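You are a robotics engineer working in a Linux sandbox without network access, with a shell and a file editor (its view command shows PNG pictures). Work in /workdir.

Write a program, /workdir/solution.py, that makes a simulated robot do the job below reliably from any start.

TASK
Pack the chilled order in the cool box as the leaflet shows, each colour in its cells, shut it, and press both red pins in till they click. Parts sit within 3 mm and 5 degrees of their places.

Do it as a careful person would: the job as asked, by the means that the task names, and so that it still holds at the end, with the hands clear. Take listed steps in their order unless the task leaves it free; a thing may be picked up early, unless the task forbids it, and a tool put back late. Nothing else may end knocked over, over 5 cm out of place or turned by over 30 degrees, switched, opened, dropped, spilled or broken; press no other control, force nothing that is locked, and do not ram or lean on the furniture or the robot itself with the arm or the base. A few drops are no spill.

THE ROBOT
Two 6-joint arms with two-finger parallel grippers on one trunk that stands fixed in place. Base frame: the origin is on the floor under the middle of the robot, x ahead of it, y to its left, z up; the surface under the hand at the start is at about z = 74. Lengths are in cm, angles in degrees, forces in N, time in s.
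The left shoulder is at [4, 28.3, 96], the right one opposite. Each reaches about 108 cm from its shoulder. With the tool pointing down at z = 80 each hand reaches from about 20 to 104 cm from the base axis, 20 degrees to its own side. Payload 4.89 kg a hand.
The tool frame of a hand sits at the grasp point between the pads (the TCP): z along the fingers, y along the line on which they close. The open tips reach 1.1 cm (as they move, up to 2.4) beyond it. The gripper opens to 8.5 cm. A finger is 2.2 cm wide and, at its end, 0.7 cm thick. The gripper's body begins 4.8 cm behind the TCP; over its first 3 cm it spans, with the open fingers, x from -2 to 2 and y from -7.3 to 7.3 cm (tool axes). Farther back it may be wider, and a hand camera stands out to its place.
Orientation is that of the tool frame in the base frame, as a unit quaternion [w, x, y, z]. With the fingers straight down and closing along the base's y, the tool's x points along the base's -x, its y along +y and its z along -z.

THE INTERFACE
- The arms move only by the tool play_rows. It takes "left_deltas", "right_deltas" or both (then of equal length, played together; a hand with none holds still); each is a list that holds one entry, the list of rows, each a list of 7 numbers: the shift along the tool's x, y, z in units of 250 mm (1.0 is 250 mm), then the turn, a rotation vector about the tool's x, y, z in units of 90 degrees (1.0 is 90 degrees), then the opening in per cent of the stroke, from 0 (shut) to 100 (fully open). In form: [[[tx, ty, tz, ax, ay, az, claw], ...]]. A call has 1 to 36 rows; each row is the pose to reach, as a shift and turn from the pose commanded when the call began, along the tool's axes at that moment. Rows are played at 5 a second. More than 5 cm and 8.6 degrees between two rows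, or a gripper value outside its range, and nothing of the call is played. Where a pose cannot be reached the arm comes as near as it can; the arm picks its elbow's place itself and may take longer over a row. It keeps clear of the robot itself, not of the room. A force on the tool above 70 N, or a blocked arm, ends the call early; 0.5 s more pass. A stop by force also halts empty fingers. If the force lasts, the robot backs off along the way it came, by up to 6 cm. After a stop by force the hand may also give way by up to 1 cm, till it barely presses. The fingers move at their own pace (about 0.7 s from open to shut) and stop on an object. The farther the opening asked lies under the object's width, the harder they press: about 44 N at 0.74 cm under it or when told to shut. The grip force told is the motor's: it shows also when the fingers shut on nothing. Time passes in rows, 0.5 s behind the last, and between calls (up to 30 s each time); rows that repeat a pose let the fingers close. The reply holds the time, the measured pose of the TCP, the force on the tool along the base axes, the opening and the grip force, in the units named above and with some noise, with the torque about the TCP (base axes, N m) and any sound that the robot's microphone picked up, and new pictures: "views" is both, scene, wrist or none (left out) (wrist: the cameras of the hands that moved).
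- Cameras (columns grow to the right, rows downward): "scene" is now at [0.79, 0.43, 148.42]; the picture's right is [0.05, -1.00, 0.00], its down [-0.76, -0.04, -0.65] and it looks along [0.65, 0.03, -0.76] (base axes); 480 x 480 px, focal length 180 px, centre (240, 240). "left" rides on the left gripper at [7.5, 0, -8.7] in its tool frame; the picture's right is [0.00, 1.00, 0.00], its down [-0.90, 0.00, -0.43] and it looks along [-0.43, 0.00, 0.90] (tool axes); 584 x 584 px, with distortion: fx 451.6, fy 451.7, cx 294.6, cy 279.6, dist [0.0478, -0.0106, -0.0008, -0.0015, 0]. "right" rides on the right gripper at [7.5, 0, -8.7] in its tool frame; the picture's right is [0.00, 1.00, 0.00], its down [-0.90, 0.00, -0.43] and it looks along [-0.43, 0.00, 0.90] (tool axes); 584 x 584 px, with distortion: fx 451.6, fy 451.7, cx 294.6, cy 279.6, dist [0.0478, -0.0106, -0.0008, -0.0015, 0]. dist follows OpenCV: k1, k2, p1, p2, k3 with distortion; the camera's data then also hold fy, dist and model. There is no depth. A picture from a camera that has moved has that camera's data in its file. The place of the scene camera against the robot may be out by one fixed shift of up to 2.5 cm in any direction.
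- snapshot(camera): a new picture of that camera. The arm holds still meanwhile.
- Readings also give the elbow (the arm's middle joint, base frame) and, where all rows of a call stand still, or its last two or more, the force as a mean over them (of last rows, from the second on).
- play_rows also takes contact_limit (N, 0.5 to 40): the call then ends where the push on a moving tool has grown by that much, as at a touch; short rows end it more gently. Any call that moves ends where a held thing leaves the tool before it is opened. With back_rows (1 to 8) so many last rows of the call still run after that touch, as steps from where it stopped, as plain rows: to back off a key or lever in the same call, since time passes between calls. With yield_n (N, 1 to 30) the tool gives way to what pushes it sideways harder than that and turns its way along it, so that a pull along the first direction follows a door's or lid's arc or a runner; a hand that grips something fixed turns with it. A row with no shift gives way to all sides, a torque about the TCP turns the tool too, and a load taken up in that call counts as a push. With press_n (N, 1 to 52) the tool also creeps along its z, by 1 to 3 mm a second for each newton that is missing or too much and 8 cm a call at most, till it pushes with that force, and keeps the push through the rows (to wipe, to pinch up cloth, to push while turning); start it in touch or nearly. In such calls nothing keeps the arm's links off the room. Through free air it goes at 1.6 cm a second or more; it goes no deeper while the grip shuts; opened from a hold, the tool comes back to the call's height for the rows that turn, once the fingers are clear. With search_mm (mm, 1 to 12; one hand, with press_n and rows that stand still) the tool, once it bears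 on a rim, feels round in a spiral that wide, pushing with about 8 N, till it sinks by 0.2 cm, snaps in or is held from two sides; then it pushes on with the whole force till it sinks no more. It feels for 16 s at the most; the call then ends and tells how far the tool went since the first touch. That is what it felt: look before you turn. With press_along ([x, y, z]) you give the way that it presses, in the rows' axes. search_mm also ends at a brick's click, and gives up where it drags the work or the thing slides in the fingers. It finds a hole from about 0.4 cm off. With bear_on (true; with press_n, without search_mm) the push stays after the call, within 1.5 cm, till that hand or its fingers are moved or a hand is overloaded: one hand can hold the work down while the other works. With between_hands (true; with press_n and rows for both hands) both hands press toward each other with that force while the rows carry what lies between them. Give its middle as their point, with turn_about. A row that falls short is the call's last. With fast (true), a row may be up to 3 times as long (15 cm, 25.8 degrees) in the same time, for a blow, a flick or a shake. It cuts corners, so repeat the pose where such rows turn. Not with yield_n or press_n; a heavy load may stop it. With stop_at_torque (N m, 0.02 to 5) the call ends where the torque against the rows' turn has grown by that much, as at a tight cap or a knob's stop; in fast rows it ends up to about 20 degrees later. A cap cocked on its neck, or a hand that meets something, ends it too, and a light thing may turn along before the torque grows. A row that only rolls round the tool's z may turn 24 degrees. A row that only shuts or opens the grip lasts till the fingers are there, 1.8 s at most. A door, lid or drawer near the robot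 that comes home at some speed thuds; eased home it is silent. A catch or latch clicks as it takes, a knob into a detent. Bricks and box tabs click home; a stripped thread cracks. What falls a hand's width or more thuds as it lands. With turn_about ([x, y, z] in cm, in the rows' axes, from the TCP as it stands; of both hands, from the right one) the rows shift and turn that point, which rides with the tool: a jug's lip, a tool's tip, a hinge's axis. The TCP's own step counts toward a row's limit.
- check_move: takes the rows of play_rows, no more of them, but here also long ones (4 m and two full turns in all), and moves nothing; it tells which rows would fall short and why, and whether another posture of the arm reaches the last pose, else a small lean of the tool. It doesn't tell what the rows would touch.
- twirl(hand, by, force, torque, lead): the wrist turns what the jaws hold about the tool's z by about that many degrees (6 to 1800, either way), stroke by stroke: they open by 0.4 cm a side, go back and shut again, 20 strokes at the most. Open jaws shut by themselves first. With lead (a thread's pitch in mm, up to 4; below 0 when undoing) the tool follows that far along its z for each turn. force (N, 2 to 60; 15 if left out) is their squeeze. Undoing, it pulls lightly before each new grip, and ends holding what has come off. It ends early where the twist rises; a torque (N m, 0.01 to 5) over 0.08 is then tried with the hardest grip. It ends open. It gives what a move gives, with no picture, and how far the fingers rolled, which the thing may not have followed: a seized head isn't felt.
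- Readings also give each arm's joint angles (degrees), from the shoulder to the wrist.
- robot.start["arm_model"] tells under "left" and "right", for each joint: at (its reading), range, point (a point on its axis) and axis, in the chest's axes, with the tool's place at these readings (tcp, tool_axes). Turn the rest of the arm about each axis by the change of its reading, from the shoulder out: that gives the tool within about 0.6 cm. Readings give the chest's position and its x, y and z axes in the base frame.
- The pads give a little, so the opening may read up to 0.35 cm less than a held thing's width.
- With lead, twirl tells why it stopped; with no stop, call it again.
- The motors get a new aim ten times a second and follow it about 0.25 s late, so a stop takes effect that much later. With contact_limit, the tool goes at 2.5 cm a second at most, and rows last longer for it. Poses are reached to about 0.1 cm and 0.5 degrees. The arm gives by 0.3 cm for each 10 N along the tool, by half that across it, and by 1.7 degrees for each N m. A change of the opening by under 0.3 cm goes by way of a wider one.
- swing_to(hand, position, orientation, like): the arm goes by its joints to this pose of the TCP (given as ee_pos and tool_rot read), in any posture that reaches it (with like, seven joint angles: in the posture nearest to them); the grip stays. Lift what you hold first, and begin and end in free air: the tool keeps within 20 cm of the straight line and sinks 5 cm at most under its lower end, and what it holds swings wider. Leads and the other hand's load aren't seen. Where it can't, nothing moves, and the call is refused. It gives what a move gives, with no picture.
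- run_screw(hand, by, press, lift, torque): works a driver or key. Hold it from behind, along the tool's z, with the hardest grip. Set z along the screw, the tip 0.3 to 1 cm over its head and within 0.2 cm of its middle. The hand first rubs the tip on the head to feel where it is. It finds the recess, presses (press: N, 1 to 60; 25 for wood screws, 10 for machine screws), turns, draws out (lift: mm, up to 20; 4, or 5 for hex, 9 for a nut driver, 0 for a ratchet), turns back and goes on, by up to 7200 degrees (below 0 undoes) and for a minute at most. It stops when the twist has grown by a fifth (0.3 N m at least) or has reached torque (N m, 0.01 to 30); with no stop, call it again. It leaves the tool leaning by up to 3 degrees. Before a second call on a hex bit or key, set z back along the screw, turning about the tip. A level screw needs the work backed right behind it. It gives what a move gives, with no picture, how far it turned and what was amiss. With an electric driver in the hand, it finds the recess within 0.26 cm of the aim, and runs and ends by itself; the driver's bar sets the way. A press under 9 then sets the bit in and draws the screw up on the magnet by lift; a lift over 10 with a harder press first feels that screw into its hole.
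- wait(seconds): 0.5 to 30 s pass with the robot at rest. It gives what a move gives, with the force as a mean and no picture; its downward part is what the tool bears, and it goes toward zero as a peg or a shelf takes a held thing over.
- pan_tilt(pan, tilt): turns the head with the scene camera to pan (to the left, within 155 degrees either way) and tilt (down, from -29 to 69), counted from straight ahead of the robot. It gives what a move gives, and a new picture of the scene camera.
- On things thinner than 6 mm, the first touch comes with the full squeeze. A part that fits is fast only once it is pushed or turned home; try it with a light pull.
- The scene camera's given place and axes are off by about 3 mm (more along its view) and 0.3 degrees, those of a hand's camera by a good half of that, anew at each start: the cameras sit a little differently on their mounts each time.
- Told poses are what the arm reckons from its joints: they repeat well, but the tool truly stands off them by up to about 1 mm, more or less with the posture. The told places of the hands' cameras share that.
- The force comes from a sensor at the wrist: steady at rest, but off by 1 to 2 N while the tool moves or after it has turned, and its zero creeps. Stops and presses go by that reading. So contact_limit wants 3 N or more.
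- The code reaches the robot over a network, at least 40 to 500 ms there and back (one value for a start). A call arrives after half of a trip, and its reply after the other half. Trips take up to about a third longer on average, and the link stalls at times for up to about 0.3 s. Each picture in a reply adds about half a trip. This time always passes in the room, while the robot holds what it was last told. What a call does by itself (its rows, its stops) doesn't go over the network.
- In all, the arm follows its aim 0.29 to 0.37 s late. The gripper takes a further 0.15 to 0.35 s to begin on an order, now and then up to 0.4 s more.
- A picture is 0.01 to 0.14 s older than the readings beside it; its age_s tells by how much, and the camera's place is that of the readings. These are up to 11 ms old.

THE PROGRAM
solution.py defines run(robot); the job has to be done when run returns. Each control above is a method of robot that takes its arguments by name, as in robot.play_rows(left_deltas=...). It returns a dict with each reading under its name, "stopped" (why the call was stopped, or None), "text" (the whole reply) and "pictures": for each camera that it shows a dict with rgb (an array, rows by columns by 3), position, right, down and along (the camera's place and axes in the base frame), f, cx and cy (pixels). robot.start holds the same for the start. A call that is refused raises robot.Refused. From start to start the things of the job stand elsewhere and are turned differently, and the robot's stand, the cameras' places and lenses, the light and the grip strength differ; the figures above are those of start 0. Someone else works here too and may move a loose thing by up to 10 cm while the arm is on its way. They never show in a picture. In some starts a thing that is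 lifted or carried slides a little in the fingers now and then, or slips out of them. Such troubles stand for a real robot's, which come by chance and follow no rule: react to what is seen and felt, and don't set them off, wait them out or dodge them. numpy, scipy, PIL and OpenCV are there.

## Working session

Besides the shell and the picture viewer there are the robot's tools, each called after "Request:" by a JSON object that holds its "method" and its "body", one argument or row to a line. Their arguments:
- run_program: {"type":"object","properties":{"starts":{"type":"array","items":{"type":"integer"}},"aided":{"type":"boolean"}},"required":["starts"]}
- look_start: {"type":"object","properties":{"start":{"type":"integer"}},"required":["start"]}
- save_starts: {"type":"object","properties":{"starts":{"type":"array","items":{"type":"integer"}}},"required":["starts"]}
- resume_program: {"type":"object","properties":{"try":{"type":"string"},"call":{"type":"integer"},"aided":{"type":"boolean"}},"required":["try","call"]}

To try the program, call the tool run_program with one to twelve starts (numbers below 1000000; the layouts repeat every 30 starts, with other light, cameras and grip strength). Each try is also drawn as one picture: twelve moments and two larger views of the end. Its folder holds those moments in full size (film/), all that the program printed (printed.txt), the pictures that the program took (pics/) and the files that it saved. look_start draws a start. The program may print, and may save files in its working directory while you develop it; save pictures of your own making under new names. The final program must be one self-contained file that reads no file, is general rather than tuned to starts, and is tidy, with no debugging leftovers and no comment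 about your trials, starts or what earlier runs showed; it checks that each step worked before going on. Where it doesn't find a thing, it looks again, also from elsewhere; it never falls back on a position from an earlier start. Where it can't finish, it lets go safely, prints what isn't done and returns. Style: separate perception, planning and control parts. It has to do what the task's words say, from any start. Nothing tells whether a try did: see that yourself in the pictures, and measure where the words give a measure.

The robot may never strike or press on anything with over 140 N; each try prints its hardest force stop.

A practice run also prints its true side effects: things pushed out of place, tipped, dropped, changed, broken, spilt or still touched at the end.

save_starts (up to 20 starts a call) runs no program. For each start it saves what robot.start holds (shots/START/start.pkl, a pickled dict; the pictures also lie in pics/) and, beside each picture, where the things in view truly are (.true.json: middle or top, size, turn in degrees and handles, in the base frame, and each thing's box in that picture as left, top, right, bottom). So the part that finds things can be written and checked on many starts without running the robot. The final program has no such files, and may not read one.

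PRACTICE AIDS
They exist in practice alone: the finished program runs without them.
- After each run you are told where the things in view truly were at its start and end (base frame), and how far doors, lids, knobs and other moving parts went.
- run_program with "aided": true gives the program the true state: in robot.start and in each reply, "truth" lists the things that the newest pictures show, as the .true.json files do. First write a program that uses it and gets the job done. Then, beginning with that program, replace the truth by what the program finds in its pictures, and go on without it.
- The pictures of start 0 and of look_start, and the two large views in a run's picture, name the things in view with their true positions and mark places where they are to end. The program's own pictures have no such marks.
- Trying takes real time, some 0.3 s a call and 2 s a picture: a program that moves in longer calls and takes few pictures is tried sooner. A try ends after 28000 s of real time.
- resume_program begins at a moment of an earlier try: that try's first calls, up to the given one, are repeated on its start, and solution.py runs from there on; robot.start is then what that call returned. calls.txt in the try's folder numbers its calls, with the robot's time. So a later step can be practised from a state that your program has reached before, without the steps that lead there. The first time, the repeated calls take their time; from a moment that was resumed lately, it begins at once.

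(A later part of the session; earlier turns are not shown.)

```bash
cd /workdir && for r in runs/010_* runs/013_start1*; do echo $r; awk '/pick yellow/{p=1} /pick ice/{p=0} p' $r/log.txt | grep -A3 "^\[.*\] insert" | cut -c1-170; done | head -120
```

```text
runs/010_start10
[54 169] insert to [74.27  9.09 82.24] from [74.28  9.17 88.77]
[55 176]    . l 31 {'contact_limit': 5.0} [74.25  9.04 82.34] F [ 1.2 -0.3  1.4] M [0.03 0.22 0.  ] w 0.29 32.7 stopped in row 30 (left hand): TOUCH
[56 178]    . l 5 {'contact_limit': 11.0} [74.27  9.03 82.32] F [-0.7  0.2  0.6] M [-0.06 -0.16 -0.01] w 0.29 33.0 stopped in row 5 (left hand): TOUCH
[58 181]    is_seated q1.00 d(-0.01 -0.05 0.07|0.2 0.2 -0.0)
--
[65 200] insert to [74.3   4.9  82.43] from [74.37  4.87 88.92]
[66 206]    . l 31 {'contact_limit': 5.0} [74.23  4.9  82.41] F [0.5 0.4 0.8] M [-0.04  0.05 -0.02] w 0.29 32.2 stopped in row 30 (left hand): TOUCH
[67 208]    . l 5 {'contact_limit': 11.0} [74.23  4.89 82.41] F [-0.6  0.2  1.1] M [-0.03 -0.07  0.01] w 0.29 33.2 stopped in row 5 (left hand): TOUCH
[69 212]    is_seated q1.00 d(-0.02 0.02 0.06|-0.1 0.2 0.4)
runs/010_start11
runs/010_start12
[55 170] insert to [74.29  9.21 82.41] from [74.27  9.19 88.91]
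[56 176]    . l 31 {'contact_limit': 5.0} [74.31  9.19 82.41] F [0.4 0.1 0.1] M [-0.02  0.06  0.  ] w 0.27 28.5 stopped in row 30 (left hand): TOUCH
[57 178]    . l 5 {'contact_limit': 11.0} [74.32  9.19 82.41] F [-0.2 -0.4  0.7] M [ 0.04 -0.05  0.  ] w 0.27 28.7 stopped in row 5 (left hand): TOUCH
[59 182]    is_seated q1.00 d(0.03 0.05 0.09|-0.3 0.4 0.5)
--
[66 200] insert to [74.29  5.03 82.41] from [74.28  5.06 88.9 ]
[67 207]    . l 31 {'contact_limit': 5.0} [74.31  4.99 82.43] F [0.5 0.4 0.8] M [-0.04  0.08  0.01] w 0.27 28.5 stopped in row 30 (left hand): TOUCH
[68 209]    . l 5 {'contact_limit': 11.0} [74.32  4.99 82.43] F [0.2 0.2 1.1] M [-0.03  0.05 -0.01] w 0.27 28.4 stopped in row 5 (left hand): TOUCH
[70 212]    is_seated q1.00 d(0.03 0.09 0.07|-0.5 0.6 0.0)
runs/010_start3
runs/010_start6
[56 210] insert to [79.29  9.12 82.39] from [79.3   9.07 88.9 ]
[57 217]    . l 31 {'contact_limit': 5.0} [79.24  9.1  82.42] F [ 0.7 -0.8  1.4] M [ 0.12  0.   -0.02] w 0.29 38.5 stopped in row 30 (left hand): TOUCH
[58 219]    . l 5 {'contact_limit': 11.0} [79.24  9.09 82.42] F [-0.1  0.4  1.2] M [-0.05 -0.03  0.01] w 0.29 38.5 stopped in row 5 (left hand): TOUCH
[60 224]    is_seated q0.99 d(-0.01 -0.02 0.09|0.9 0.1 -0.4)
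--
[67 245] insert to [79.35  4.93 82.4 ] from [79.26  4.97 88.91]
[68 252]    . l 31 {'contact_limit': 5.0} [79.42  4.94 82.4 ] F [-1.1  0.   1.1] M [-0.02 -0.15  0.02] w 0.29 38.7 stopped in row 30 (left hand): TOUCH
[69 254]    . l 5 {'contact_limit': 11.0} [79.42  4.93 82.4 ] F [0.  0.  0.8] M [-0.03 -0.01  0.  ] w 0.29 38.7 stopped in row 5 (left hand): TOUCH
[71 258]    is_seated q0.97 d(0.06 -0.04 0.09|0.3 0.8 -0.3)
runs/010_start7
runs/010_start8
[54 185] insert to [84.27 14.15 82.49] from [84.21 14.18 88.96]
[55 192]    . l 31 {'contact_limit': 5.0} [84.27 14.12 82.46] F [-0.3 -0.5  0. ] M [ 0.06 -0.06  0.01] w 0.27 16.2 stopped in row 30 (left hand): TOUCH
[56 194]    . l 5 {'contact_limit': 11.0} [84.3  14.11 82.48] F [-0.9  0.2  2.9] M [-0.04 -0.06 -0.01] w 0.27 16.0 stopped in row 5 (left hand): TOUCH
[58 198]    is_seated q1.00 d(-0.01 -0.04 0.01|0.2 0.8 0.2)
--
[65 219] insert to [84.21  9.95 82.45] from [84.2   9.96 88.94]
[66 226]    . l 31 {'contact_limit': 5.0} [84.2   9.93 82.49] F [ 0.1 -0.5  0.9] M [0.05 0.04 0.02] w 0.27 16.1 stopped in row 30 (left hand): TOUCH
[67 228]    . l 5 {'contact_limit': 11.0} [84.2   9.92 82.48] F [0.9 0.1 0.8] M [-0.02  0.1  -0.01] w 0.27 15.9 stopped in row 5 (left hand): TOUCH
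[69 232]    is_seated q1.00 d(-0.05 -0.03 0.03|-0.4 0.3 0.2)
runs/010_start9
[55 174] insert to [79.21 14.02 82.39] from [79.2  14.01 88.89]
[56 181]    . l 31 {'contact_limit': 5.0} [79.23 14.03 82.47] F [-0.7  0.5  0.7] M [-0.07  0.02  0.01] w 0.28 38.0 stopped in row 30 (left hand): TOUCH
[57 183]    . l 5 {'contact_limit': 11.0} [79.24 14.02 82.47] F [-0.8  0.6  2.4] M [-0.05  0.08 -0.02] w 0.28 37.3 stopped in row 5 (left hand): TOUCH
[59 187]    is_seated q1.00 d(-0.08 -0.01 0.04|0.1 0.4 0.3)
--
[66 206] insert to [79.22  9.82 82.24] from [79.17  9.86 88.7 ]
[67 212]    . l 31 {'contact_limit': 5.0} [79.23  9.8  82.47] F [0.3 0.3 1.6] M [-0.05  0.    0.  ] w 0.28 38.1 stopped in row 29 (left hand): TOUCH
[68 214]    . l 5 {'contact_limit': 11.0} [79.23  9.8  82.47] F [0.1 0.1 1. ] M [ 0.   -0.04 -0.01] w 0.28 37.8 stopped in row 5 (left hand): TOUCH
[70 218]    is_seated q1.00 d(-0.02 -0.05 0.08|0.1 0.2 0.3)
runs/013_start11
[105 323] insert to [69.35 -0.76 82.46] from [69.3  -0.78 88.93]
[106 329]    . l 31 {'contact_limit': 5.0} [69.38 -0.81 82.49] F [-1.  -0.1  1.6] M [ 0.03 -0.17 -0.01] w 0.27 31.9 stopped in row 29 (left hand): TOUCH
[107 331]    . l 5 {'contact_limit': 11.0} [69.39 -0.84 82.48] F [-0.7 -0.3  2.1] M [ 0.06 -0.21  0.  ] w 0.27 31.4 stopped in row 5 (left hand): TOUCH
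[109 335]    is_seated q0.99 d(0.11 0.04 0.10|-0.2 0.8 0.1)
--
[125 386] insert to [ 50.29 -10.92  80.74] from [ 50.32 -10.91  83.68]
[126 389]    . r 17 {'contact_limit': 5.0} [ 50.35 -10.92  82.03] F [0.3 0.2 0.2] M [0.02 0.   0.  ] w 0.27 31.3 stopped in row 10 (right hand): TOUCH
[127 391]    . r 10 {'contact_limit': 11.0} [ 50.33 -10.94  81.98] F [0.4 0.4 1.4] M [0.11 0.03 0.  ] w 0.27 31.6 stopped in row 5 (right hand): TOUCH
[128 396] {'stopped': 'stopped in row 3 (right hand): it sank and bears again, or is held from two sides; the commanded pose is now the measured one', 't': 396.2, 'the ri
--
[138 423] insert to [69.39 -4.96 82.44] from [69.3  -5.01 88.94]
[139 430]    . l 31 {'contact_limit': 5.0} [69.46 -5.02 82.44] F [-0.2  0.2  1. ] M [-0.03  0.04  0.02] w 0.27 31.4 stopped in row 30 (left hand): TOUCH
[140 431]    . l 5 {'contact_limit': 11.0} [69.46 -5.03 82.44] F [-0.5 -0.3  1.7] M [ 0.06  0.03 -0.01] w 0.27 32.0 stopped in row 5 (left hand): TOUCH
[142 435]    is_seated q0.98 d(0.13 0.02 0.10|-0.1 0.9 0.3)
runs/013_start13
[82 274] insert to [79.31 -0.74 82.28] from [79.27 -0.73 88.79]
[83 281]    . l 31 {'contact_limit': 5.0} [79.36 -0.76 82.32] F [ 0.3 -0.1  1.1] M [0.01 0.08 0.  ] w 0.29 26.1 stopped in row 30 (left hand): TOUCH
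[84 283]    . l 5 {'contact_limit': 11.0} [79.38 -0.76 82.3 ] F [-0.7 -0.4  1.2] M [ 0.07  0.08 -0.01] w 0.29 26.1 stopped in row 5 (left hand): TOUCH
[86 287]    is_seated q0.99 d(0.10 0.07 0.07|-0.1 0.7 -0.2)
--
[93 308] insert to [79.39 -4.94 82.4 ] from [79.37 -4.9  88.9 ]
[94 315]    . l 31 {'contact_limit': 5.0} [79.4  -4.96 82.46] F [ 1.  -0.2  1. ] M [0.05 0.07 0.  ] w 0.29 25.8 stopped in row 30 (left hand): TOUCH
[95 318]    . l 5 {'contact_limit': 11.0} [79.4  -4.98 82.46] F [-0.5  0.2  1.4] M [ 0.02 -0.13  0.02] w 0.29 25.9 stopped in row 5 (left hand): TOUCH
[97 322]    is_seated q0.99 d(0.13 0.07 0.08|-0.3 0.8 -0.0)
runs/013_start14
[83 238] insert to [74.28  9.22 82.49] from [74.27  9.21 89.03]
[84 245]    . l 31 {'contact_limit': 5.0} [74.38  9.23 82.47] F [0.7 0.1 0.4] M [-0.02  0.06  0.02] w 0.28 20.4 stopped in row 29 (left hand): TOUCH
[85 247]    . l 5 {'contact_limit': 11.0} [74.4   9.21 82.42] F [-0.3  0.2  1.1] M [-0.02 -0.06  0.  ] w 0.28 20.1 stopped in row 5 (left hand): TOUCH
[87 251]    is_seated q1.00 d(-0.05 0.07 0.05|-0.3 0.4 -0.0)
--
[94 268] insert to [74.28  5.   82.75] from [74.29  4.97 89.3 ]
[95 275]    . l 31 {'contact_limit': 5.0} [74.31  4.94 82.73] F [-0.7 -0.1  1. ] M [ 0.05 -0.09  0.  ] w 0.28 19.6 stopped in row 30 (left hand): TOUCH
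[96 277]    . l 5 {'contact_limit': 11.0} [74.28  4.96 82.71] F [-0.7  0.3  1.7] M [-0.03 -0.02 -0.01] w 0.28 19.9 stopped in row 5 (left hand): TOUCH
[98 280]    is_seated q1.00 d(-0.03 0.06 0.05|0.3 0.3 0.3)
```

```bash
cd /workdir && for r in runs/013_start*; do echo $r; grep -A6 "thread to" $r/log.txt | cut -c1-190; done | head -90
```

```text
runs/013_start11
[31 117] thread to [67.18 -2.97 82.21]
[33 122]    . r 21 {'contact_limit': 14.0} [66.22 -2.91 87.33] F [ 0.1 -0.1  1.5] M [ 0.01  0.05 -0.01] w 0.27 31.8 stopped in row 16 (right hand): TOUCH
[37 136]    . r 9 {'contact_limit': 5.0} [67.21 -2.92 85.46] F [-0.1 -4.4  1.9] M [ 0.02  0.04 -0.01] w 0.27 32.0 
[38 140]    . r 18 {'contact_limit': 11.0} [67.18 -2.92 82.34] F [ 0.  -0.9  0.8] M [-0.05 -0.03  0.01] w 0.27 31.3 stopped in row 18 (right hand): TOUCH
[40 144]    is_seated q0.98 d(0.02 0.03 0.02|0.3 -0.4 -0.2)
[40 144] pick brown strip right at[-13.99   8.48  77.66] tilt0 grip0 slant0/0 -> 0 [ 2.1 -0.  76.8]
[41 146]    measure_part q0.94 d(-0.04 -0.04 -0.01|0.1 0.0 -0.1)
--
[78 249] thread to [71.39 -2.88 82.34]
[80 254]    . r 22 {'contact_limit': 14.0} [72.37 -2.85 87.4 ] F [0.5 0.4 1.4] M [ 0.    0.03 -0.03] w 0.27 31.6 stopped in row 17 (right hand): TOUCH
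[84 268]    . r 8 {'contact_limit': 5.0} [71.4  -2.95 85.58] F [ 0.2 -3.2  2.1] M [-0.07 -0.07  0.07] w 0.27 31.8 
[85 272]    . r 18 {'contact_limit': 11.0} [71.39 -2.95 82.42] F [ 0.6 -0.6  1.3] M [-0.02  0.05  0.  ] w 0.27 32.1 stopped in row 18 (right hand): TOUCH
[87 277]    is_seated q0.99 d(0.01 0.05 0.00|0.4 -0.1 -0.3)
[87 277] pick yellow strip left at[-18.96  -8.01  77.65] tilt0 grip0 slant0/0 -> 0 [ 0.   2.1 76.8]
[89 286]    measure_part q1.00 d(-0.02 -0.06 0.01|-0.1 0.1 -0.1)
runs/013_start13
[40 142] thread to [77.17 -2.9  82.19]
[42 148]    . r 21 {'contact_limit': 14.0} [76.23 -2.88 87.39] F [-0.3  0.3  1.3] M [-0.07  0.06  0.02] w 0.29 26.0 stopped in row 17 (right hand): TOUCH
[46 163]    . r 8 {'contact_limit': 5.0} [77.17 -2.82 85.57] F [-0.3  0.   0.5] M [ 0.   -0.05  0.01] w 0.29 25.9 
[47 168]    . r 18 {'contact_limit': 11.0} [77.2  -2.85 82.4 ] F [ 0.1 -0.3  0.4] M [ 0.02  0.05 -0.01] w 0.29 25.7 stopped in row 18 (right hand): TOUCH
[49 172]    is_seated q0.98 d(0.01 0.02 0.01|0.0 -0.2 0.1)
[49 172] pick brown strip right at[-13.99   8.49  77.64] tilt0 grip0 slant0/0 -> 0 [ 2.1  0.  76.8]
[50 175]    measure_part q0.93 d(-0.04 -0.05 -0.01|0.1 -0.1 0.1)
--
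[56 190] thread to [81.33 -2.81 82.5 ]
[58 196]    . r 21 {'contact_limit': 14.0} [80.39 -2.83 87.32] F [-0.5 -0.4  1.2] M [ 0.08 -0.05  0.02] w 0.29 26.3 stopped in row 19 (right hand): TOUCH
[62 211]    . r 9 {'contact_limit': 5.0} [81.34 -2.79 85.38] F [-0.1 -4.   2.5] M [ 0.   -0.03 -0.01] w 0.29 25.4 
[63 216]    . r 17 {'contact_limit': 11.0} [81.37 -2.79 82.32] F [-0.8 -4.6  2.7] M [0.12 0.03 0.  ] w 0.29 25.7 stopped in row 17 (right hand): TOUCH
[65 221]    is_seated q0.99 d(0.03 0.06 0.00|0.2 -0.5 0.3)
[65 221] pick yellow strip left at[-18.99  -8.01  77.66] tilt0 grip0 slant0/0 -> 0 [ 0.   2.1 76.8]
[67 232]    measure_part q1.00 d(0.04 -0.00 0.01|-0.0 0.1 -0.2)
runs/013_start14
[31 102] thread to [72.2   7.   82.44]
[33 107]    . r 21 {'contact_limit': 14.0} [71.19  7.07 87.38] F [0.3 0.5 1.3] M [0.   0.03 0.  ] w 0.28 20.4 stopped in row 18 (right hand): TOUCH
[37 121]    . r 9 {'contact_limit': 5.0} [72.24  6.99 85.52] F [ 0.5 -4.2  2.2] M [ 0.   -0.06  0.08] w 0.31 19.9 
[38 125]    . r 18 {'contact_limit': 11.0} [72.19  7.02 82.42] F [ 1.1 -3.9  0.5] M [0.   0.11 0.04] w 0.28 19.3 stopped in row 18 (right hand): TOUCH
[40 129]    is_seated q0.99 d(0.01 -0.01 0.00|0.3 -0.2 -0.3)
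[40 129] pick brown strip right at[-14.     8.49  77.67] tilt0 grip0 slant0/0 -> 0 [ 2.1  0.  76.8]
[41 131]    measure_part q0.94 d(0.05 -0.10 -0.01|0.1 -0.1 -0.2)
--
[56 166] thread to [76.38  7.09 82.45]
[58 171]    . r 21 {'contact_limit': 14.0} [75.44  7.1  87.29] F [ 0.3 -0.4  0.9] M [0.05 0.03 0.01] w 0.28 20.2 stopped in row 18 (right hand): TOUCH
[62 185]    . r 9 {'contact_limit': 5.0} [76.43  7.03 85.38] F [ 0.9 -4.3  1.9] M [-0.08  0.07  0.  ] w 0.28 19.9 
[63 189]    . r 17 {'contact_limit': 11.0} [76.43  7.05 82.3 ] F [-0.2 -2.2  0.8] M [-0.1   0.02  0.06] w 0.31 20.0 stopped in row 17 (right hand): TOUCH
[65 193]    is_seated q0.99 d(0.07 0.03 0.00|0.3 0.0 -0.1)
[65 193] pick yellow strip left at[-18.99  -8.03  77.71] tilt0 grip0 slant0/0 -> 0 [ 0.   2.1 76.8]
[67 202]    measure_part q1.00 d(-0.02 0.06 0.00|-0.0 0.1 -0.2)
runs/013_start3
[41 170] thread to [82.21 12.02 82.43]
[43 176]    . l 21 {'contact_limit': 14.0} [81.28 11.96 87.35] F [-0.3 -0.2  1.8] M [-0.06 -0.04  0.02] w 0.29 21.7 stopped in row 18 (left hand): TOUCH
[47 191]    . l 8 {'contact_limit': 5.0} [82.27 12.07 85.54] F [-0.6 -3.1  2.2] M [-0.07 -0.01  0.  ] w 0.29 22.1 
[48 195]    . l 18 {'contact_limit': 11.0} [82.3  12.1  82.35] F [ 0.3 -1.6  0.5] M [ 0.11  0.03 -0.01] w 0.29 21.6 stopped in row 18 (left hand): TOUCH
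[50 200]    is_seated q0.98 d(0.13 0.05 0.03|1.2 -0.3 -0.2)
[50 200] pick brown strip left at[-14.     8.6   77.64] tilt0 grip0 slant0/0 -> 0 [ 2.1  0.  76.8]
[51 202]    measure_part q0.95 d(0.10 0.00 -0.01|-0.1 -0.2 -0.0)
--
[88 332] thread to [86.43 12.11 82.49]
[90 338]    . l 21 {'contact_limit': 14.0} [87.43 12.06 87.43] F [ 0.1 -0.1  1. ] M [0.08 0.01 0.  ] w 0.29 22.0 stopped in row 19 (left hand): TOUCH
[94 353]    . l 8 {'contact_limit': 5.0} [86.47 12.06 85.64] F [-0.5  0.3  0.3] M [-0.02 -0.04 -0.01] w 0.29 21.8 
[95 358]    . l 18 {'contact_limit': 11.0} [86.47 12.03 82.42] F [0.5 0.4 0.8] M [-0.02  0.11  0.01] w 0.29 21.9 stopped in row 18 (left hand): TOUCH
[97 362]    is_seated q0.93 d(0.13 0.01 0.03|-0.6 -0.1 -0.5)
[97 362] pick yellow strip left at[-19.07  -7.91  77.64] tilt0 grip0 slant0/0 -> 0 [ 0.   2.1 76.8]
[98 365]    measure_part q0.96 d(0.12 -0.01 0.01|-0.1 -0.2 -0.1)
```

```bash
cd /workdir && sed -n 85,165p runs/013_start3/log.txt | cut -c1-230; sed -n 186,260p runs/013_start3/log.txt | cut -c1-200
```

```text
[127 446] pick yellow strip left at[-13.94  -7.89  77.76] tilt0 grip0 slant0/0 -> 1 [-0.  -2.1 76.8]
[128 451]    measure_part q1.00 d(0.01 0.05 0.00|-0.0 0.1 0.0)
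[129 453]    measure_part q0.94 d(-0.02 -0.02 -0.00|0.0 0.1 -0.0)
[130 456]    . l 7 {'contact_limit': 5.0} [70.34  4.13 80.84] F [ 0.2  0.4 -0.1] M [-0.07  0.02  0.  ] w 1.55 0.0 
[132 461] place w0.29
[133 465]    load foot [ 0.   -0.01 -0.07] angle 0.2
[133 465]    measure_landmark q0.92 d(0.17 -0.00 0.03|0.0 0.0 -0.3)
[134 467] insert to [84.4   9.86 82.45] from [84.34  9.83 88.91]
[135 469]    . l 31 {'contact_limit': 5.0} [84.39  9.84 88.65] F [-0.7 -0.1  0.3] M [ 0.03  0.02 -0.03] w 0.29 22.0 stopped in row 5 (left hand): TOUCH
[136 471]    . l 30 {'contact_limit': 11.0} [84.35  9.8  88.29] F [-2.8  0.5  0.2] M [-0.06 -0.03  0.01] w 0.29 22.1 stopped in row 7 (left hand): TOUCH
[137 475]    . l 3 {'press_n': 11.0, 'search_mm': 3.0, 'press_along': [0.003999948000675991, -0.005999922001013987, 0.9999740003379955]} [83.9   9.85 87.35] F [-1.2 -0.6 -0.2] M [ 0.07 -0.06  0.03] w 0.29 22.0 stopped in row 3 (le
[139 479]    load foot [-0.   -0.01 -0.03] angle 0.0
[139 479]    measure_landmark q0.92 d(0.14 0.01 0.05|0.0 0.0 -0.3)
[140 480] insert to [84.37  9.89 82.5 ] from [84.4   9.84 88.93]
[141 483]    . l 31 {'contact_limit': 5.0} [84.32  9.91 87.99] F [-0.3  0.4 -0.1] M [-0.06  0.07 -0.01] w 0.29 21.8 stopped in row 8 (left hand): TOUCH
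[142 486]    . l 27 {'contact_limit': 11.0} [84.16  9.87 87.07] F [-3.5 -0.2  2.2] M [ 0.05 -0.03  0.05] w 0.32 21.6 stopped in row 9 (left hand): TOUCH
[143 503]    . l 3 {'press_n': 11.0, 'search_mm': 3.0, 'press_along': [-1.999996000008001e-06, -0.0019999960000080005, 0.9999980000040002]} [83.75  9.57 86.92] F [12.   5.3  8.2] M [ 0.35 -0.41 -0.05] w 0.32 21.9  the left tool we
[145 507]    load foot [-0.   -0.   -0.17] angle 0.0
[145 507]    measure_landmark q0.94 d(0.04 0.07 0.03|0.0 0.0 -0.5)
[146 509] insert to [84.27  9.95 82.65] from [84.28  9.87 89.07]
[147 513]    . l 31 {'contact_limit': 5.0} [84.32  9.97 86.62] F [-0.1  0.2 -0.5] M [-0.03 -0.02 -0.01] w 0.29 22.0 stopped in row 15 (left hand): TOUCH
[148 515]    . l 21 {'contact_limit': 11.0} [84.3  10.01 86.37] F [ 0.2 -0.2  0.9] M [ 0.03 -0.03  0.02] w 0.29 21.6 stopped in row 6 (left hand): TOUCH
[149 526]    . l 3 {'press_n': 11.0, 'search_mm': 3.0, 'press_along': [0.009999660011559608, -2.9998980034678824e-05, 0.9999500016999423]} [84.09 10.09 86.13] F [1.9 0.2 0.1] M [ 0.    0.12 -0.03] w 0.32 21.7 stopped in row 3 (lef
[150 529] TROUBLE place the yellow strip did not go down into its place
[150 529] recover [-0.23 -1.88 92.14]
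[150 529] place w0.29
[151 533]    load foot [-0.   -0.   -0.08] angle 0.1
[151 533]    measure_landmark q0.71 d(0.03 0.01 -0.00|0.0 0.0 0.0)
[152 535] insert to [65.29  3.97 81.1 ] from [65.3   3.99 84.1 ]
[153 537]    . l 17 {'contact_limit': 5.0} [65.29  3.92 83.81] F [-0.3 -0.1  1. ] M [ 0.   -0.09 -0.02] w 0.29 21.8 stopped in row 5 (left hand): TOUCH
[154 539]    . l 16 {'contact_limit': 11.0} [65.3   3.87 83.68] F [ 0.4  0.1 -0.1] M [-0.01  0.05  0.01] w 0.29 22.4 stopped in row 6 (left hand): TOUCH
[155 543]    . l 3 {'press_n': 11.0, 'search_mm': 3.0, 'press_along': [-0.005661641876144081, 0.002820818037230797, 0.9999799941983174]} [65.29  3.57 82.09] F [ 0.5 -0.6  1.4] M [0.07 0.02 0.02] w 0.29 21.2 stopped in row 3 (left 
[157 548]    load foot [0.01 0.   0.09] angle 0.1
[157 548]    measure_landmark q0.57 d(0.13 0.01 -0.00|0.0 0.0 -0.0)
[158 550] insert to [65.24  3.96 81.01] from [65.15  3.99 84.04]
[159 552]    . l 17 {'contact_limit': 5.0} [65.3   3.92 83.32] F [-0.1 -0.1  0. ] M [0.01 0.   0.  ] w 0.29 22.0 stopped in row 7 (left hand): TOUCH
[160 554]    . l 14 {'contact_limit': 11.0} [65.34  3.92 83.08] F [-0.5 -0.6  0.7] M [ 0.08 -0.06 -0.02] w 0.29 22.3 stopped in row 6 (left hand): TOUCH
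[161 561]    . l 3 {'press_n': 11.0, 'search_mm': 3.0, 'press_along': [0.0013984197856422248, 0.00424520292069961, 0.9999900112872455]} [65.2   3.51 81.39] F [-0.5  0.1  1.1] M [-0.06 -0.06 -0.02] w 0.29 21.7 stopped in row 3 (lef
[166 575] update 3 views 0.1s missing [] gone [] new []
[166 575] pick yellow strip right at[-19.   -8.   77.7] tilt0 grip0 slant15/15 -> 1 [-0.  -2.1 76.8]
[168 585]    measure_part q0.95 d(0.06 -0.02 0.00|-0.0 -0.1 0.3)
[169 587]    measure_part q0.91 d(0.00 -0.01 0.00|-0.0 -0.1 -0.0)
[170 590]    . r 7 {'contact_limit': 5.0} [65.27  4.3  80.76] F [ 0.2 -0.1 -0.2] M [0.   0.02 0.  ] w 1.58 0.0 
[172 595] place w0.29
[173 600]    load foot [ 0.    0.01 -0.01] angle 0.1
[173 600]    measure_landmark q0.96 d(-0.01 -0.00 -0.00|0.0 0.0 0.3)
[174 602] insert to [83.85  9.85 82.31] from [83.87  9.81 89.02]
[175 605]    . r 32 {'contact_limit': 5.0} [83.76  9.91 87.04] F [-1.4  0.1  1.6] M [-0.08  0.01 -0.04] w 0.29 21.6 stopped in row 12 (right hand): TOUCH
[176 608]    . r 24 {'contact_limit': 11.0} [83.72  9.9  85.96] F [-3.1 -0.5  2.2] M [ 0.03 -0.09  0.  ] w 0.29 22.3 stopped in row 10 (right hand): TOUCH
[177 615]    . r 3 {'press_n': 11.0, 'search_mm': 3.0, 'press_along': [-0.2557584115278153, -0.0014669584594937594, 0.96673961487344]} [83.4   9.62 85.85] F [1.2 2.2 0.8] M [0.05 0.04 0.05] w 0.29 22.0 stopped in row 3 (right hand
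[179 620]    load foot [ 0.    0.03 -0.39] angle 0.1
[179 620]    measure_landmark q0.96 d(-0.03 -0.18 -0.01|0.0 0.0 0.3)
[180 622] insert to [83.83  9.64 82.69] from [83.88  9.67 89.17]
[181 626]    . r 31 {'contact_limit': 5.0} [83.81  9.68 86.06] F [-0.9 -0.7  1.3] M [0.09 0.   0.02] w 0.29 21.7 stopped in row 17 (right hand): TOUCH
[182 628]    . r 19 {'contact_limit': 11.0} [83.79  9.7  86.04] F [-0.4  0.3  1.5] M [-0.02  0.05 -0.01] w 0.29 22.5 stopped in row 6 (right hand): TOUCH
[183 646]    . r 3 {'press_n': 11.0, 'search_mm': 3.0, 'press_along': [-0.25575041720378533, -0.0024982262593558576, 0.96673961487344]} [83.51  9.87 85.79] F [ 3.6 -5.2  8.3] M [-0.09  0.04  0.12] w 0.32 21.8  the right tool went 
[185 650]    load foot [0.   0.01 0.01] angle 0.0
[185 650]    measure_landmark q0.92 d(-0.02 -0.07 -0.02|0.0 0.0 0.3)
[186 652] insert to [83.85  9.76 82.67] from [83.83  9.7  89.16]
[187 656]    . r 31 {'contact_limit': 5.0} [83.9   9.85 86.22] F [ 0.4 -0.2  0.3] M [0.03 0.06 0.  ] w 0.29 21.3 stopped in row 16 (right hand): TOUCH
[188 659]    . r 19 {'contact_limit': 11.0} [83.83  9.87 85.9 ] F [-0.6 -0.3  1.8] M [-0.02 -0.1   0.01] w 0.29 22.2 stopped in row 7 (right hand): TOUCH
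[189 677]    . r 3 {'press_n': 11.0, 'search_mm': 3.0, 'press_along': [-0.26367899947889534, -0.009379885356956748, 0.9645648775403857]} [83.36  9.76 85.67] F [10.3 -6.1  8.5] M [-0.05 -0.1   0.14] w 0.32 22.2  the right tool went
[190 679] TROUBLE place the yellow strip did not go down into its place
[190 679] recover [-1.26 -1.92 92.26]
[190 679] place w0.29
[191 684]    load foot [-0.01  0.    0.02] angle 0.1
[191 684]    measure_landmark q0.37 d(0.03 -0.12 -0.00|0.0 0.0 -0.0)
[192 686]    . r 6 {} [65.45  4.36 89.78] F [-1.2 -1.2 -1.2] M [ 0.12 -0.13  0.01] w 0.29 22.2 stopped in row 5 (right hand): the force on the tool passed its limit at 80 N (the readings are from after the stop); the commanded pos
[192 686] TROUBLE place the right arm stopped: stopped in row 5 (right hand): the force on the tool passed its limit at 80 N (the readings are from after the stop); the commanded pose is now the measured one
[193 688]    . r 4 {} [65.56  4.37 92.94] F [-0.9 -1.  -2.2] M [ 0.07 -0.14  0.02] w 0.29 22.0  stops so far: 1, the hardest at 80 N
[193 688] let_go 
[194 691]    . r 9 {} [51.4  13.46 95.02] F [-1.4  0.  -3.4] M [-0.02 -0.23 -0.04] w 0.29 22.1  stops so far: 1, the hardest at 80 N
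[195 696]    . r 22 {'contact_limit': 5.0} [51.42 13.54 84.76] F [0.2 0.  0.7] M [0.   0.03 0.  ] w 0.29 22.2  stops so far: 1, the hardest at 80 N
[196 700]    . r 22 {'contact_limit': 5.0} [51.45 13.48 79.82] F [-0.8 -0.8 -0.3] M [ 0.12 -0.11  0.  ] w 0.29 22.3 stopped in row 12 (right hand): TOUCH stops so far: 1, the hardest at 80 N
[197 702]    . r 3 {} [51.41 13.46 79.89] F [-0.3 -0.7 -0.5] M [ 0.09 -0.06 -0.01] w 1.58 0.0  stops so far: 1, the hardest at 80 N
[198 705]    . r 10 {} [51.35 13.42 88.83] F [-0.4 -0.5 -0.6] M [ 0.08 -0.06 -0.01] w 1.58 0.1  stops so far: 1, the hardest at 80 N
[199 708]    . r 8 {} [71.7   3.52 99.85] F [-0.8  1.6 -1.7] M [-0.21 -0.17 -0.13] w 8.53 0.1  stops so far: 1, the hardest at 80 N
[200 711]    . r 11 {} [83.   -2.93 99.78] F [-0.1  1.4  2.4] M [-0.34 -0.03  0.  ] w 8.53 0.1  stops so far: 1, the hardest at 80 N
[201 714]    . r 9 {} [ 71.21 -10.51  89.94] F [-0.7  3.8  0. ] M [-0.43 -0.08 -0.33] w 8.53 0.0  stops so far: 1, the hardest at 80 N
[201 714] update 3 views 0.7s missing ['yellow strip'] gone [] new []
[202 718]    . r 12 {} [ 48.26  -1.02 106.58] F [ 0.1 -0.3  2.1] M [0.06 0.01 0.03] w 8.53 0.1  stops so far: 1, the hardest at 80 N
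[217 774] update 3 views 2.2s missing [] gone [('yellow strip', array([-24.18,  -4.81,  78.3 ]))] new [('yellow strip', array([-33.07,   1.39,  76.44]), 0)]
[217 774] pick yellow strip left at[-33.07   1.39  76.44] tilt0 grip0 slant0/0 -> 1 [-0.  -2.1 76.8]
[218 783]    . l 29 {} [51.17 13.33 88.57] F [-1.7  2.9 10. ] M [-0.26 -0.34  0.12] w 1.58 0.0  stops so far: 2, the hardest at 80 N
[218 783]    measure_part q1.00 d(-0.04 -0.13 0.01|-0.1 -0.1 -0.0)
[219 786]    . l 6 {} [51.13 13.24 82.45] F [-2.3  3.2 10.1] M [-0.29 -0.39  0.15] w 1.58 0.0  stops so far: 2, the hardest at 80 N
[219 786]    measure_part q0.99 d(-0.00 0.03 0.01|-0.0 -0.1 -0.0)
[220 788]    . l 8 {'contact_limit': 5.0} [51.2  13.22 79.54] F [ 0.4 -0.2  0.4] M [ 0.01  0.07 -0.02] w 1.58 0.0  stops so far: 2, the hardest at 80 N
[221 791]    . l 3 {} [51.2  13.22 79.53] F [ 0.4 -0.2  0.4] M [ 0.02  0.08 -0.01] w 0.29 21.9  stops so far: 2, the hardest at 80 N
[222 794]    . l 13 {} [51.1  13.21 92.54] F [ 0.5 -0.2 -0.1] M [ 0.03  0.06 -0.04] w 0.29 21.9  stops so far: 2, the hardest at 80 N
[222 794] place w0.29
[223 798]    . l 12 {} [84.25  9.8  91.76] F [ 1.2 -1.2 -3.3] M [ 0.1   0.2  -0.08] w 0.29 21.8  stops so far: 2, the hardest at 80 N
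[223 798]    load foot [-0.   -0.   -0.13] angle 0.2
[223 798]    measure_landmark q0.94 d(0.02 0.17 0.03|0.0 0.0 -0.3)
[224 800]    . l 3 {} [84.23 10.   89.06] F [ 1.2 -0.9 -3.2] M [ 0.09  0.16 -0.07] w 0.29 22.3  stops so far: 2, the hardest at 80 N
[224 800] insert to [84.25 10.04 82.51] from [84.23 10.   89.06]
[225 806]    . l 31 {'contact_limit': 5.0} [84.3  10.07 82.99] F [ 0.1 -0.7  0.9] M [0.1  0.03 0.01] w 0.29 21.7 stopped in row 29 (left hand): TOUCH stops so far: 2, the hardest at 80 N
[226 809]    . l 5 {'contact_limit': 11.0} [84.27 10.06 82.99] F [0.8 0.1 0.8] M [-0.03  0.08  0.  ] w 0.29 22.3 stopped in row 5 (left hand): TOUCH stops so far: 2, the hardest at 80 N
[227 810]    . l 3 {} [84.27 10.06 82.99] F [ 0.2  0.3 -0.3] M [-0.04  0.03 -0.01] w 1.01 0.2  stops so far: 2, the hardest at 80 N
[228 813]    . l 7 {} [84.23  9.84 91.79] F [-0.2  0.7 -0.7] M [-0.09 -0.02 -0.02] w 1.01 0.1  stops so far: 2, the hardest at 80 N
[228 813]    is_seated q1.00 d(-0.02 0.17 0.03|0.4 0.6 -0.2)
[228 813] pick ice block left at[-27.14 -35.    78.55] tilt0 grip0 slant0/0 -> 0 [ 3.23  8.3  76.8 ]
[229 817]    . l 12 {} [ 57.22 -23.15  89.23] F [-0.2  1.3  3.3] M [-0.13 -0.04  0.03] w 3.38 0.1  stops so far: 2, the hardest at 80 N
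[229 817]    measure_part q0.96 d(0.10 0.01 0.02|0.1 0.1 -1.5)
[230 819]    . l 4 {} [ 57.24 -23.05  86.26] F [-0.6  1.4  3.2] M [-0.15 -0.08  0.05] w 3.38 0.0  stops so far: 2, the hardest at 80 N
[230 819]    measure_part q0.91 d(-0.00 0.00 0.03|0.1 0.1 0.0)
[231 822]    . l 8 {'contact_limit': 5.0} [ 57.14 -23.07  83.24] F [ 0.2 -0.2  0.5] M [0.02 0.01 0.  ] w 3.38 0.0  stops so far: 2, the hardest at 80 N
[232 825]    . l 3 {} [ 57.14 -23.06  83.24] F [ 0.  -0.1  0.6] M [ 0.02 -0.01 -0.01] w 2.09 26.9  stops so far: 2, the hardest at 80 N
[232 825] DROP ice block h6.4
[233 827]    . l 5 {} [ 57.21 -23.01  88.53] F [ 0.1  0.4 -0.9] M [-0.06  0.   -0.02] w 2.09 27.0  stops so far: 2, the hardest at 80 N
[234 829]    . l 4 {} [ 57.19 -23.12  89.63] F [ 0.4 -0.3 -0.6] M [ 0.04  0.05 -0.03] w 3.64 0.1  stops so far: 2, the hardest at 80 N
[234 829] TROUBLE pick it was let fall
[234 829] recover [-27.05 -35.08  89.68]
[235 831]    . l 6 {} [ 57.79 -22.27 103.07] F [ 0.3 -0.2  0. ] M [ 0.01  0.   -0.02] w 8.53 0.1  stops so far: 2, the hardest at 80 N
[236 836]    . l 20 {} [ 47.17 -14.76  99.74] F [ 1.7 -2.4 -6.9] M [-0.02  0.09 -0.05] w 8.53 0.0  stops so far: 2, the hardest at 80 N
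[237 840]    . l 11 {} [ 59.52 -10.32  99.7 ] F [  2.9  -3.5 -11.2] M [-0.28  0.58 -0.28] w 8.53 0.1  stops so far: 2, the hardest at 80 N
[237 840] update 3 views 0.2s missing [] gone [] new [('ice block', array([-36.02, -43.63,  76.79]), 90)]
[237 840] pick ice block right at[-14.92 -42.23  79.75] tilt0 grip0 slant8/8 -> 3 [-3.23 -8.3  76.8 ]
[238 846]    . l 18 {} [ 44.45  43.1  112.26] F [ 0.2 -0.9 -1.4] M [ 0.11  0.03 -0.05] w 8.53 0.1  stops so far: 2, the hardest at 80 N
[239 850]    . r 17 {} [ 69.36 -30.18  88.29] F [-3.3 -0.2 -9.5] M [-0.16 -0.37 -0.04] w 3.38 0.1  stops so far: 2, the hardest at 80 N
[239 850]    measure_part q0.96 d(0.01 0.09 0.05|-0.2 0.1 -0.1)
[240 852]    . r 3 {} [ 69.42 -29.96  87.5 ] F [-2.8  0.4 -9.9] M [-0.25 -0.3  -0.04] w 3.38 0.0  stops so far: 2, the hardest at 80 N
[240 852]    measure_part q0.95 d(0.00 0.02 0.05|-0.1 0.1 0.0)
[241 855]    . r 8 {'contact_limit': 5.0} [ 69.48 -29.85  84.5 ] F [-0.7 -0.5  0.4] M [ 0.07 -0.1   0.01] w 3.38 0.1  stops so far: 2, the hardest at 80 N
[242 857]    . r 3 {} [ 69.48 -29.84  84.5 ] F [-0.7 -0.5  0.8] M [ 0.08 -0.12  0.  ] w 2.12 27.1  stops so far: 2, the hardest at 80 N
[243 861]    . r 11 {} [ 69.34 -29.97  95.55] F [-0.4 -0.6 -0.9] M [ 0.09 -0.05 -0.02] w 2.12 26.7  stops so far: 2, the hardest at 80 N
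[243 861] place w2.12
[244 865]    . r 17 {} [80.81  3.68 95.04] F [ 0.6 -0.2  5.9] M [0.03 0.18 0.05] w 2.12 26.5  stops so far: 2, the hardest at 80 N
[244 865]    load foot [-0.01  0.   -0.05] angle 0.4
[244 865]    measure_landmark q0.98 d(-0.10 0.05 -0.04|0.0 0.0 0.3)
[245 867]    . r 3 {} [80.6   3.64 94.28] F [ 1.  -0.1  6.4] M [0.01 0.25 0.05] w 2.12 27.0  stops so far: 2, the hardest at 80 N
[245 867] insert to [80.68  3.68 85.98] from [80.6   3.64 94.28]
[246 872]    . r 19 {'contact_limit': 5.0} [80.75  3.68 89.78] F [ 0.  -0.1 -0.8] M [0.01 0.03 0.01] w 2.12 26.9  stops so far: 2, the hardest at 80 N
[247 877]    . r 19 {'contact_limit': 5.0} [80.67  3.72 86.11] F [-0.2  0.3  0. ] M [-0.06 -0.1  -0.03] w 2.12 26.8 stopped in row 19 (right hand): TOUCH stops so far: 2, the hardest at 80 N
[248 879]    . r 3 {} [80.67  3.72 86.11] F [-0.7  0.3 -1. ] M [-0.03 -0.12 -0.02] w 2.74 0.1  stops so far: 2, the hardest at 80 N
[249 882]    . r 8 {} [80.85  3.72 95.17] F [-0.9 -0.2 -1.4] M [ 0.03 -0.15 -0.02] w 2.74 0.1  stops so far: 2, the hardest at 80 N
[249 882]    is_seated q0.97 d(0.01 0.07 0.05|-0.1 -0.5 0.2)
[249 882] pick ice block right at[-18.29 -49.11  78.6 ] tilt0 grip0 slant23/23 -> 2 [ 3.23 -8.3  76.8 ]
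[250 886]    . r 14 {} [ 65.44 -36.81  89.11] F [-0.8  1.2 -4.7] M [-0.33 -0.28 -0.09] w 3.46 0.0  stops so far: 2, the hardest at 80 N
[250 886]    measure_part q0.96 d(-0.11 0.03 0.00|-0.1 -0.0 0.1)
[251 888]    . r 4 {} [ 65.33 -36.74  86.1 ] F [-1.   1.3 -3.7] M [-0.3  -0.29 -0.06] w 3.46 0.0  stops so far: 2, the hardest at 80 N
[251 888]    measure_part q0.92 d(-0.01 0.00 -0.02|-0.0 0.1 0.0)
[252 891]    . r 8 {'contact_limit': 5.0} [ 65.33 -36.76  83.15] F [-0.8 -0.7  0. ] M [ 0.1  -0.1   0.05] w 3.46 0.1  stops so far: 2, the hardest at 80 N
[253 894]    . r 3 {} [ 65.33 -36.76  83.16] F [-0.5 -0.2  0.5] M [ 0.06 -0.06  0.03] w 2.09 26.4  stops so far: 2, the hardest at 80 N
[254 896]    . r 12 {} [ 65.33 -36.71  88.46] F [ 0.1 -0.2 -0.1] M [0.01 0.01 0.01] w 0.0 20.2 stopped in row 7 (right hand): the held thing left the tool; the commanded pose is now the measured one s
[254 896] TROUBLE pick the ice block slipped out of the fingers
[254 896] recover [-18.91 -48.67  88.51]
[255 897]    . r 2 {} [ 65.3  -36.66  89.48] F [-0.2 -0.3  0.1] M [ 0.04 -0.01 -0.01] w 0.0 19.7  stops so far: 2, the hardest at 80 N
[256 900]    . r 6 {} [ 58.69 -31.23 101.63] F [ 0.2 -1.6  0.3] M [0.24 0.03 0.04] w 8.5 0.1  stops so far: 2, the hardest at 80 N
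[257 903]    . r 9 {} [ 58.29 -17.17  93.85] F [ 0.3 -0.2 -3.3] M [-0.28 -0.06 -0.05] w 8.5 0.2  stops so far: 2, the hardest at 80 N
[258 906]    . r 8 {} [ 69.77 -24.51  99.71] F [-1.3 -1.5 -4.2] M [ 0.01 -0.08 -0.01] w 8.5 0.1  stops so far: 2, the hardest at 80 N
[258 906] update 3 views 1.0s missing [] gone [] new [('ice block', array([-18.44, -49.15,  78.51]), 0)]
[258 906] pick ice block right at[-18.44 -49.15  78.51] tilt0 grip0 slant23/23 -> 2 [ 3.23 -8.3  76.8 ]
[259 911]    . r 12 {} [ 65.25 -36.82  89.09] F [ 0.3 -0.6  0.4] M [0.08 0.07 0.  ] w 3.38 0.1  stops so far: 2, the hardest at 80 N
[259 911]    measure_part q0.93 d(-0.08 0.02 0.06|0.0 -0.0 -0.1)
[260 913]    . r 4 {} [ 65.27 -36.81  86.06] F [-0.6 -1.   0.5] M [ 0.14 -0.06  0.06] w 3.38 0.0  stops so far: 2, the hardest at 80 N
```

```bash
cd /workdir && sed -n 174,185p runs/013_start3/log.txt | cut -c1-260; cat dev/x_strip.py dev/sub.py dev/t_plan.py dev/t_why.py; grep -n "TROUBLE\|GIVEUP" runs/013_start13/log.txt | tail -22 | cut -c1-160
```

```text
[209 739] pick yellow strip left at[-24.3   -4.81  78.33] tilt90 grip0 slant61/45 -> None [-14.   -8.   75.2]
[210 747]    . r 13 {} [ 37.32 -28.69 112.57] F [-1.1 -0.7 -3. ] M [ 0.1  -0.15 -0.04] w 8.53 0.1  stops so far: 1, the hardest at 80 N
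[211 752]    . l 19 {} [62.63 10.05 88.99] F [-1.3  4.2 14.1] M [ 1.42 -1.26  0.64] w 1.66 0.1  stops so far: 1, the hardest at 80 N
[211 752]    measure_part q0.49 d(0.12 -0.00 -0.03|0.4 -0.7 -0.7)
[212 755]    . l 6 {} [62.85 10.04 83.66] F [-3.8  4.  18.5] M [ 1.33 -1.25  0.63] w 1.12 0.1 stopped in row 6 (left hand): the force on the tool passed its limit at 70 N (the readings are from after the stop); the commanded pose is now the measured one stops 
[212 755] TROUBLE pick the left arm stopped: stopped in row 6 (left hand): the force on the tool passed its limit at 70 N (the readings are from after the stop); the commanded pose is now the measured one
[212 755] recover [-21.39  -1.92  83.71]
[213 758]    . l 7 {} [62.78 10.05 89.86] F [-1.3  4.2 13. ] M [ 1.31 -1.17  0.62] w 1.58 0.1  stops so far: 2, the hardest at 80 N
[214 761]    . l 9 {} [ 61.89  15.76 102.44] F [-1.7  3.3 13.2] M [ 0.38 -0.3   0.27] w 8.53 0.1  stops so far: 2, the hardest at 80 N
[215 764]    . l 8 {} [67.28 -2.24 99.61] F [-3.7  4.4 14.7] M [-1.01 -0.78  0.01] w 8.53 0.0  stops so far: 2, the hardest at 80 N
[216 769]    . l 19 {} [71.79  6.53 99.26] F [-0.5  0.9  4.7] M [-0.14 -0.34  0.09] w 8.53 0.0  stops so far: 2, the hardest at 80 N
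[217 774]    . l 19 {} [75.1  14.47 99.82] F [ 1.7 -1.3 -3. ] M [ 0.04  0.37 -0.06] w 8.53 0.1  stops so far: 2, the hardest at 80 N
def tilt_way(entry,half=6.62):
    """part poses; entry = pose with its bottom edge at the wall tops"""
    P=[]; corner=shift(half); sway=lambda k:np.sin(2*np.pi*k/6)
    for k in range(18): P.append(shift(-.2,.12*sway(k),.25-.7*k/17)@corner@turn('y',4.)@inverse(corner))
    for k in range(3): P.append(shift(-.2+.1*(k+1),0,-.45)@corner@turn('y',4.)@inverse(corner))
    for k in range(18): P.append(shift(.1,0,-.45)@corner@turn('z',1.0*sway(k))@turn('y',4.*(1-k/17))@inverse(corner))
    P+= [shift(.05,0,-.6),shift(0,0,-.8)]
    return entry@np.array(P)
def test(p):
    m=p.planner.next_move(BROWN); p.pick(m); arm=p.arms[m.side]
    tool,top=p.hover(m); ih=arm.load.in_hand; seat=tool@ih; E=WALL_Z-FLOOR_Z
    rng=np.random.default_rng(1); errs=[(0,0,0,0),(.12,0,0,0),(-.12,0,0,0),(0,.1,0,0),(0,-.1,0,0),(0,0,.7,0),(.1,.08,-.5,.15),(-.1,-.08,.5,-.15),(.1,-.08,-.5,-.15),(-.1,.08,.5,.15)]
    def level():
        t=seat@shift(0,1.,E)@inverse(ih); arm.glide(moved(t,1.5*UP)); arm.sink(t[2,3]-1.5,14.,.15); z=arm.tool[2,3]-t[2,3]; arm.glide(moved(t,1.5*UP)); return z
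    for strat in ('tilt','search4'):
        for e in errs:
            dz=level(); s=moved(seat@shift(e[0],e[1],e[3])@turn('z',e[2]),0*UP); t=s@inverse(ih); h=tool[2,3]
            arm.glide(moved(t,(E+1.5)*UP)); t0=_L.t
            if strat=='tilt':
                W=tilt_way(s@shift(z=E))@inverse(ih); arm.glide(moved(W[0],.6*UP)); arm.play(W[:21]); _log('    A',arm.force,arm.reply[arm.side+'_ft_torque']); arm.play(W[21:]); _log('    B',arm.force,arm.reply[arm.side+'_ft_torque'])
                arm.feel(at_height(t,arm.tool[2,3]),at_height(t,h-.9),.25,FIRM)
            else:
                arm.glide(moved(t,(E+.4)*UP)); 
                if arm.feel(moved(t,(E+.4)*UP),moved(t,(E-.6)*UP),.06,3.): arm.play([arm.tool]*3,press_n=4.,search_mm=2.5,press_along=(-UP@arm.tool[:3,:3]).tolist())
                if arm.tool[2,3]<h+E-.55: arm.sink(h-.9,FIRM)
            print(strat,e,'level %.2f'%dz,'end',step_of(inverse(seat)@arm.tool@ih)[:3].round(2),'t%.0f'%(_L.t-t0))
            arm.glide(at_height(arm.tool,h+E+1.5),spacing=1.)
def sub(p,*pairs):
    p='/workdir/'+p; s=open(p).read()
    for a,b in pairs:
        assert s.count(a)>=1,(p,a); s=s.replace(a,b)
    open(p,'w').write(s)
def cut(p,start,end,new):
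    p='/workdir/'+p; s=open(p).read(); i=s.index(start); j=s.index(end,i) if end else len(s)
    open(p,'w').write(s[:i]+new+s[j:])
from viz import *; from data import *; import time
def describe(sc,m):
    T=m.part.pose@S.inverse(m.load.in_hand); U=m.target@S.inverse(m.load.in_hand)
    return f"{m.part.kind.name[:4]}{'' if m.part.tilt<20 else '_'}{m.side[0].upper()}{m.part.kind.grips.index(m.load.grip)}:{S.angle_between(T[:3,2],-S.UP):.0f}/{S.angle_between(U[:3,2],-S.UP):.0f}{'' if m.place is not None else '>>'+('up' if m.target[2,2]>.9 else 'lie')}"
_cc=S.cheapest_chain
def cc(*a):
    r=_cc(*a); S.Planner.cost=r[1]; return r
S.cheapest_chain=cc
def simulate(sc,tag):
    P=S.Planner(sc); log=[]; t=time.time(); nm=0
    for kind,goals in S.LEAFLET:
        k=0
        while sc.open_places(kind):
            k+=1
            try:
                if k>12: raise S.Trouble('loop')
                m=P.next_move(kind)
                o=S.arm_balls(S.opposite(m.side),S.PARKED[S.opposite(m.side)]); w=m.load.grip.width
                a=P.way_out(m.side,m.part.pose@S.inverse(m.load.in_hand),w,m.load,m.part)[1]; b=P.way_out(m.side,m.target@S.inverse(m.load.in_hand),w,m.load,m.part)[1]
                P.route(m.side,S.arm_joints(m.side,a),S.arm_joints(m.side,b),w,o,m.load)
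            except S.Trouble as e:
                log.append(f'!!{e}')
                for g,pose in sc.open_places(kind).items():
                    p=[p for p in sc.parts if p.kind is kind and not p.packed][0]; log.append(f'{sc.local([p.middle])[0]} {p.pose[:3,2]}'); p.pose=pose; p.place=g
                break
            nm+=1
            if P.cost>5.5 or m.place is None: log.append(describe(sc,m)+'(%.1f)'%P.cost)
            m.part.pose=m.target; m.part.place=m.place
    print(tag,sc.station[:2,3].round(),nm,'t%.0f'%(time.time()-t),*log,flush=True)
if __name__=='__main__':
    for n in map(int,sys.argv[1:]): simulate(layout(n),n)
from t_plan import *
def name(sc,b):
    if isinstance(b,S.Part): return b.kind.name[:4]
    for k,v in dict(trunk=S.TRUNK.shape,table=S.TABLE,board=S.BOARD,box=S.BOX,leaf=S.LEAFLET_STAND,rack=S.ROOM[0],back=S.ROOM[1],side=S.ROOM[2],shelf=S.ROOM[3],clut=S.CLUTTER).items():
        if b.shape is v: return k
    return 'fit'
def why(sc,p,leans,grips=None):
  P=S.Planner(sc); T=p.pose@S.grip_frames(p.kind)
  for g,grip in enumerate(p.kind.grips):
   if grips and g not in grips: continue
   for side in S.SIDES:
    out=[]
    for l in leans:
      li=int(np.argmin(abs(S.LEANS-l))); t=T[g,li]; ok=(abs(t[:,2,1])<.2)&(S.angle_between(t[:,:3,2],-S.UP)<91)&np.isin(S.SPINS,grip.spins or S.SPINS)
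      for tool in t[ok]:
        if np.isnan(S.arm_joints(side,tool)[0]): out.append(f'{l}:ik'); continue
        G=[(P.gaps(side,tool[None],grip.width+.6,[b])[0],name(sc,b)) for b in sc.obstacles()]; w=min(G)
        out.append(f'{l}:{w[1]}{w[0]:.1f}'+('' if w[0]<.05 or P.way_out(side,tool,grip.width+.6,S.Load(p.kind,grip,S.inverse(tool)@p.pose),p) else 'X'))
    print(g,side,*out)
if __name__=='__main__':
  n,nm=int(sys.argv[1]),sys.argv[2]; sc=layout(n)
  for kind,goals in S.LEAFLET:
    if kind.name.startswith(nm): break
    for g,pose in sc.open_places(kind).items():
        p=[p for p in sc.parts if p.kind is kind and not p.packed][0]; p.pose=pose; p.place=g
  for p in sc.parts:
    if p.kind is kind and p.tilt>20 and p.middle[1]<0: why(sc,p,[-120,-105,-90,-75,-60,-45,45,60,75,90,105,120])
7:[30 113] TROUBLE pick it was let fall
39:[72 243] TROUBLE pick it was let fall
69:[104 343] TROUBLE pick it was let fall
99:[135 438] TROUBLE pick it was let fall
138:[179 591] TROUBLE pick it was let fall
174:[218 720] TROUBLE pick it was let fall
192:[237 777] TROUBLE pick it was let fall
220:[267 872] TROUBLE pick it was let fall
248:[296 970] TROUBLE pick it was let fall
291:[347 1146] TROUBLE pick it was let fall
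311:[367 1206] TROUBLE pick it was let fall
335:[391 1284] TROUBLE press the right hand has no room
```

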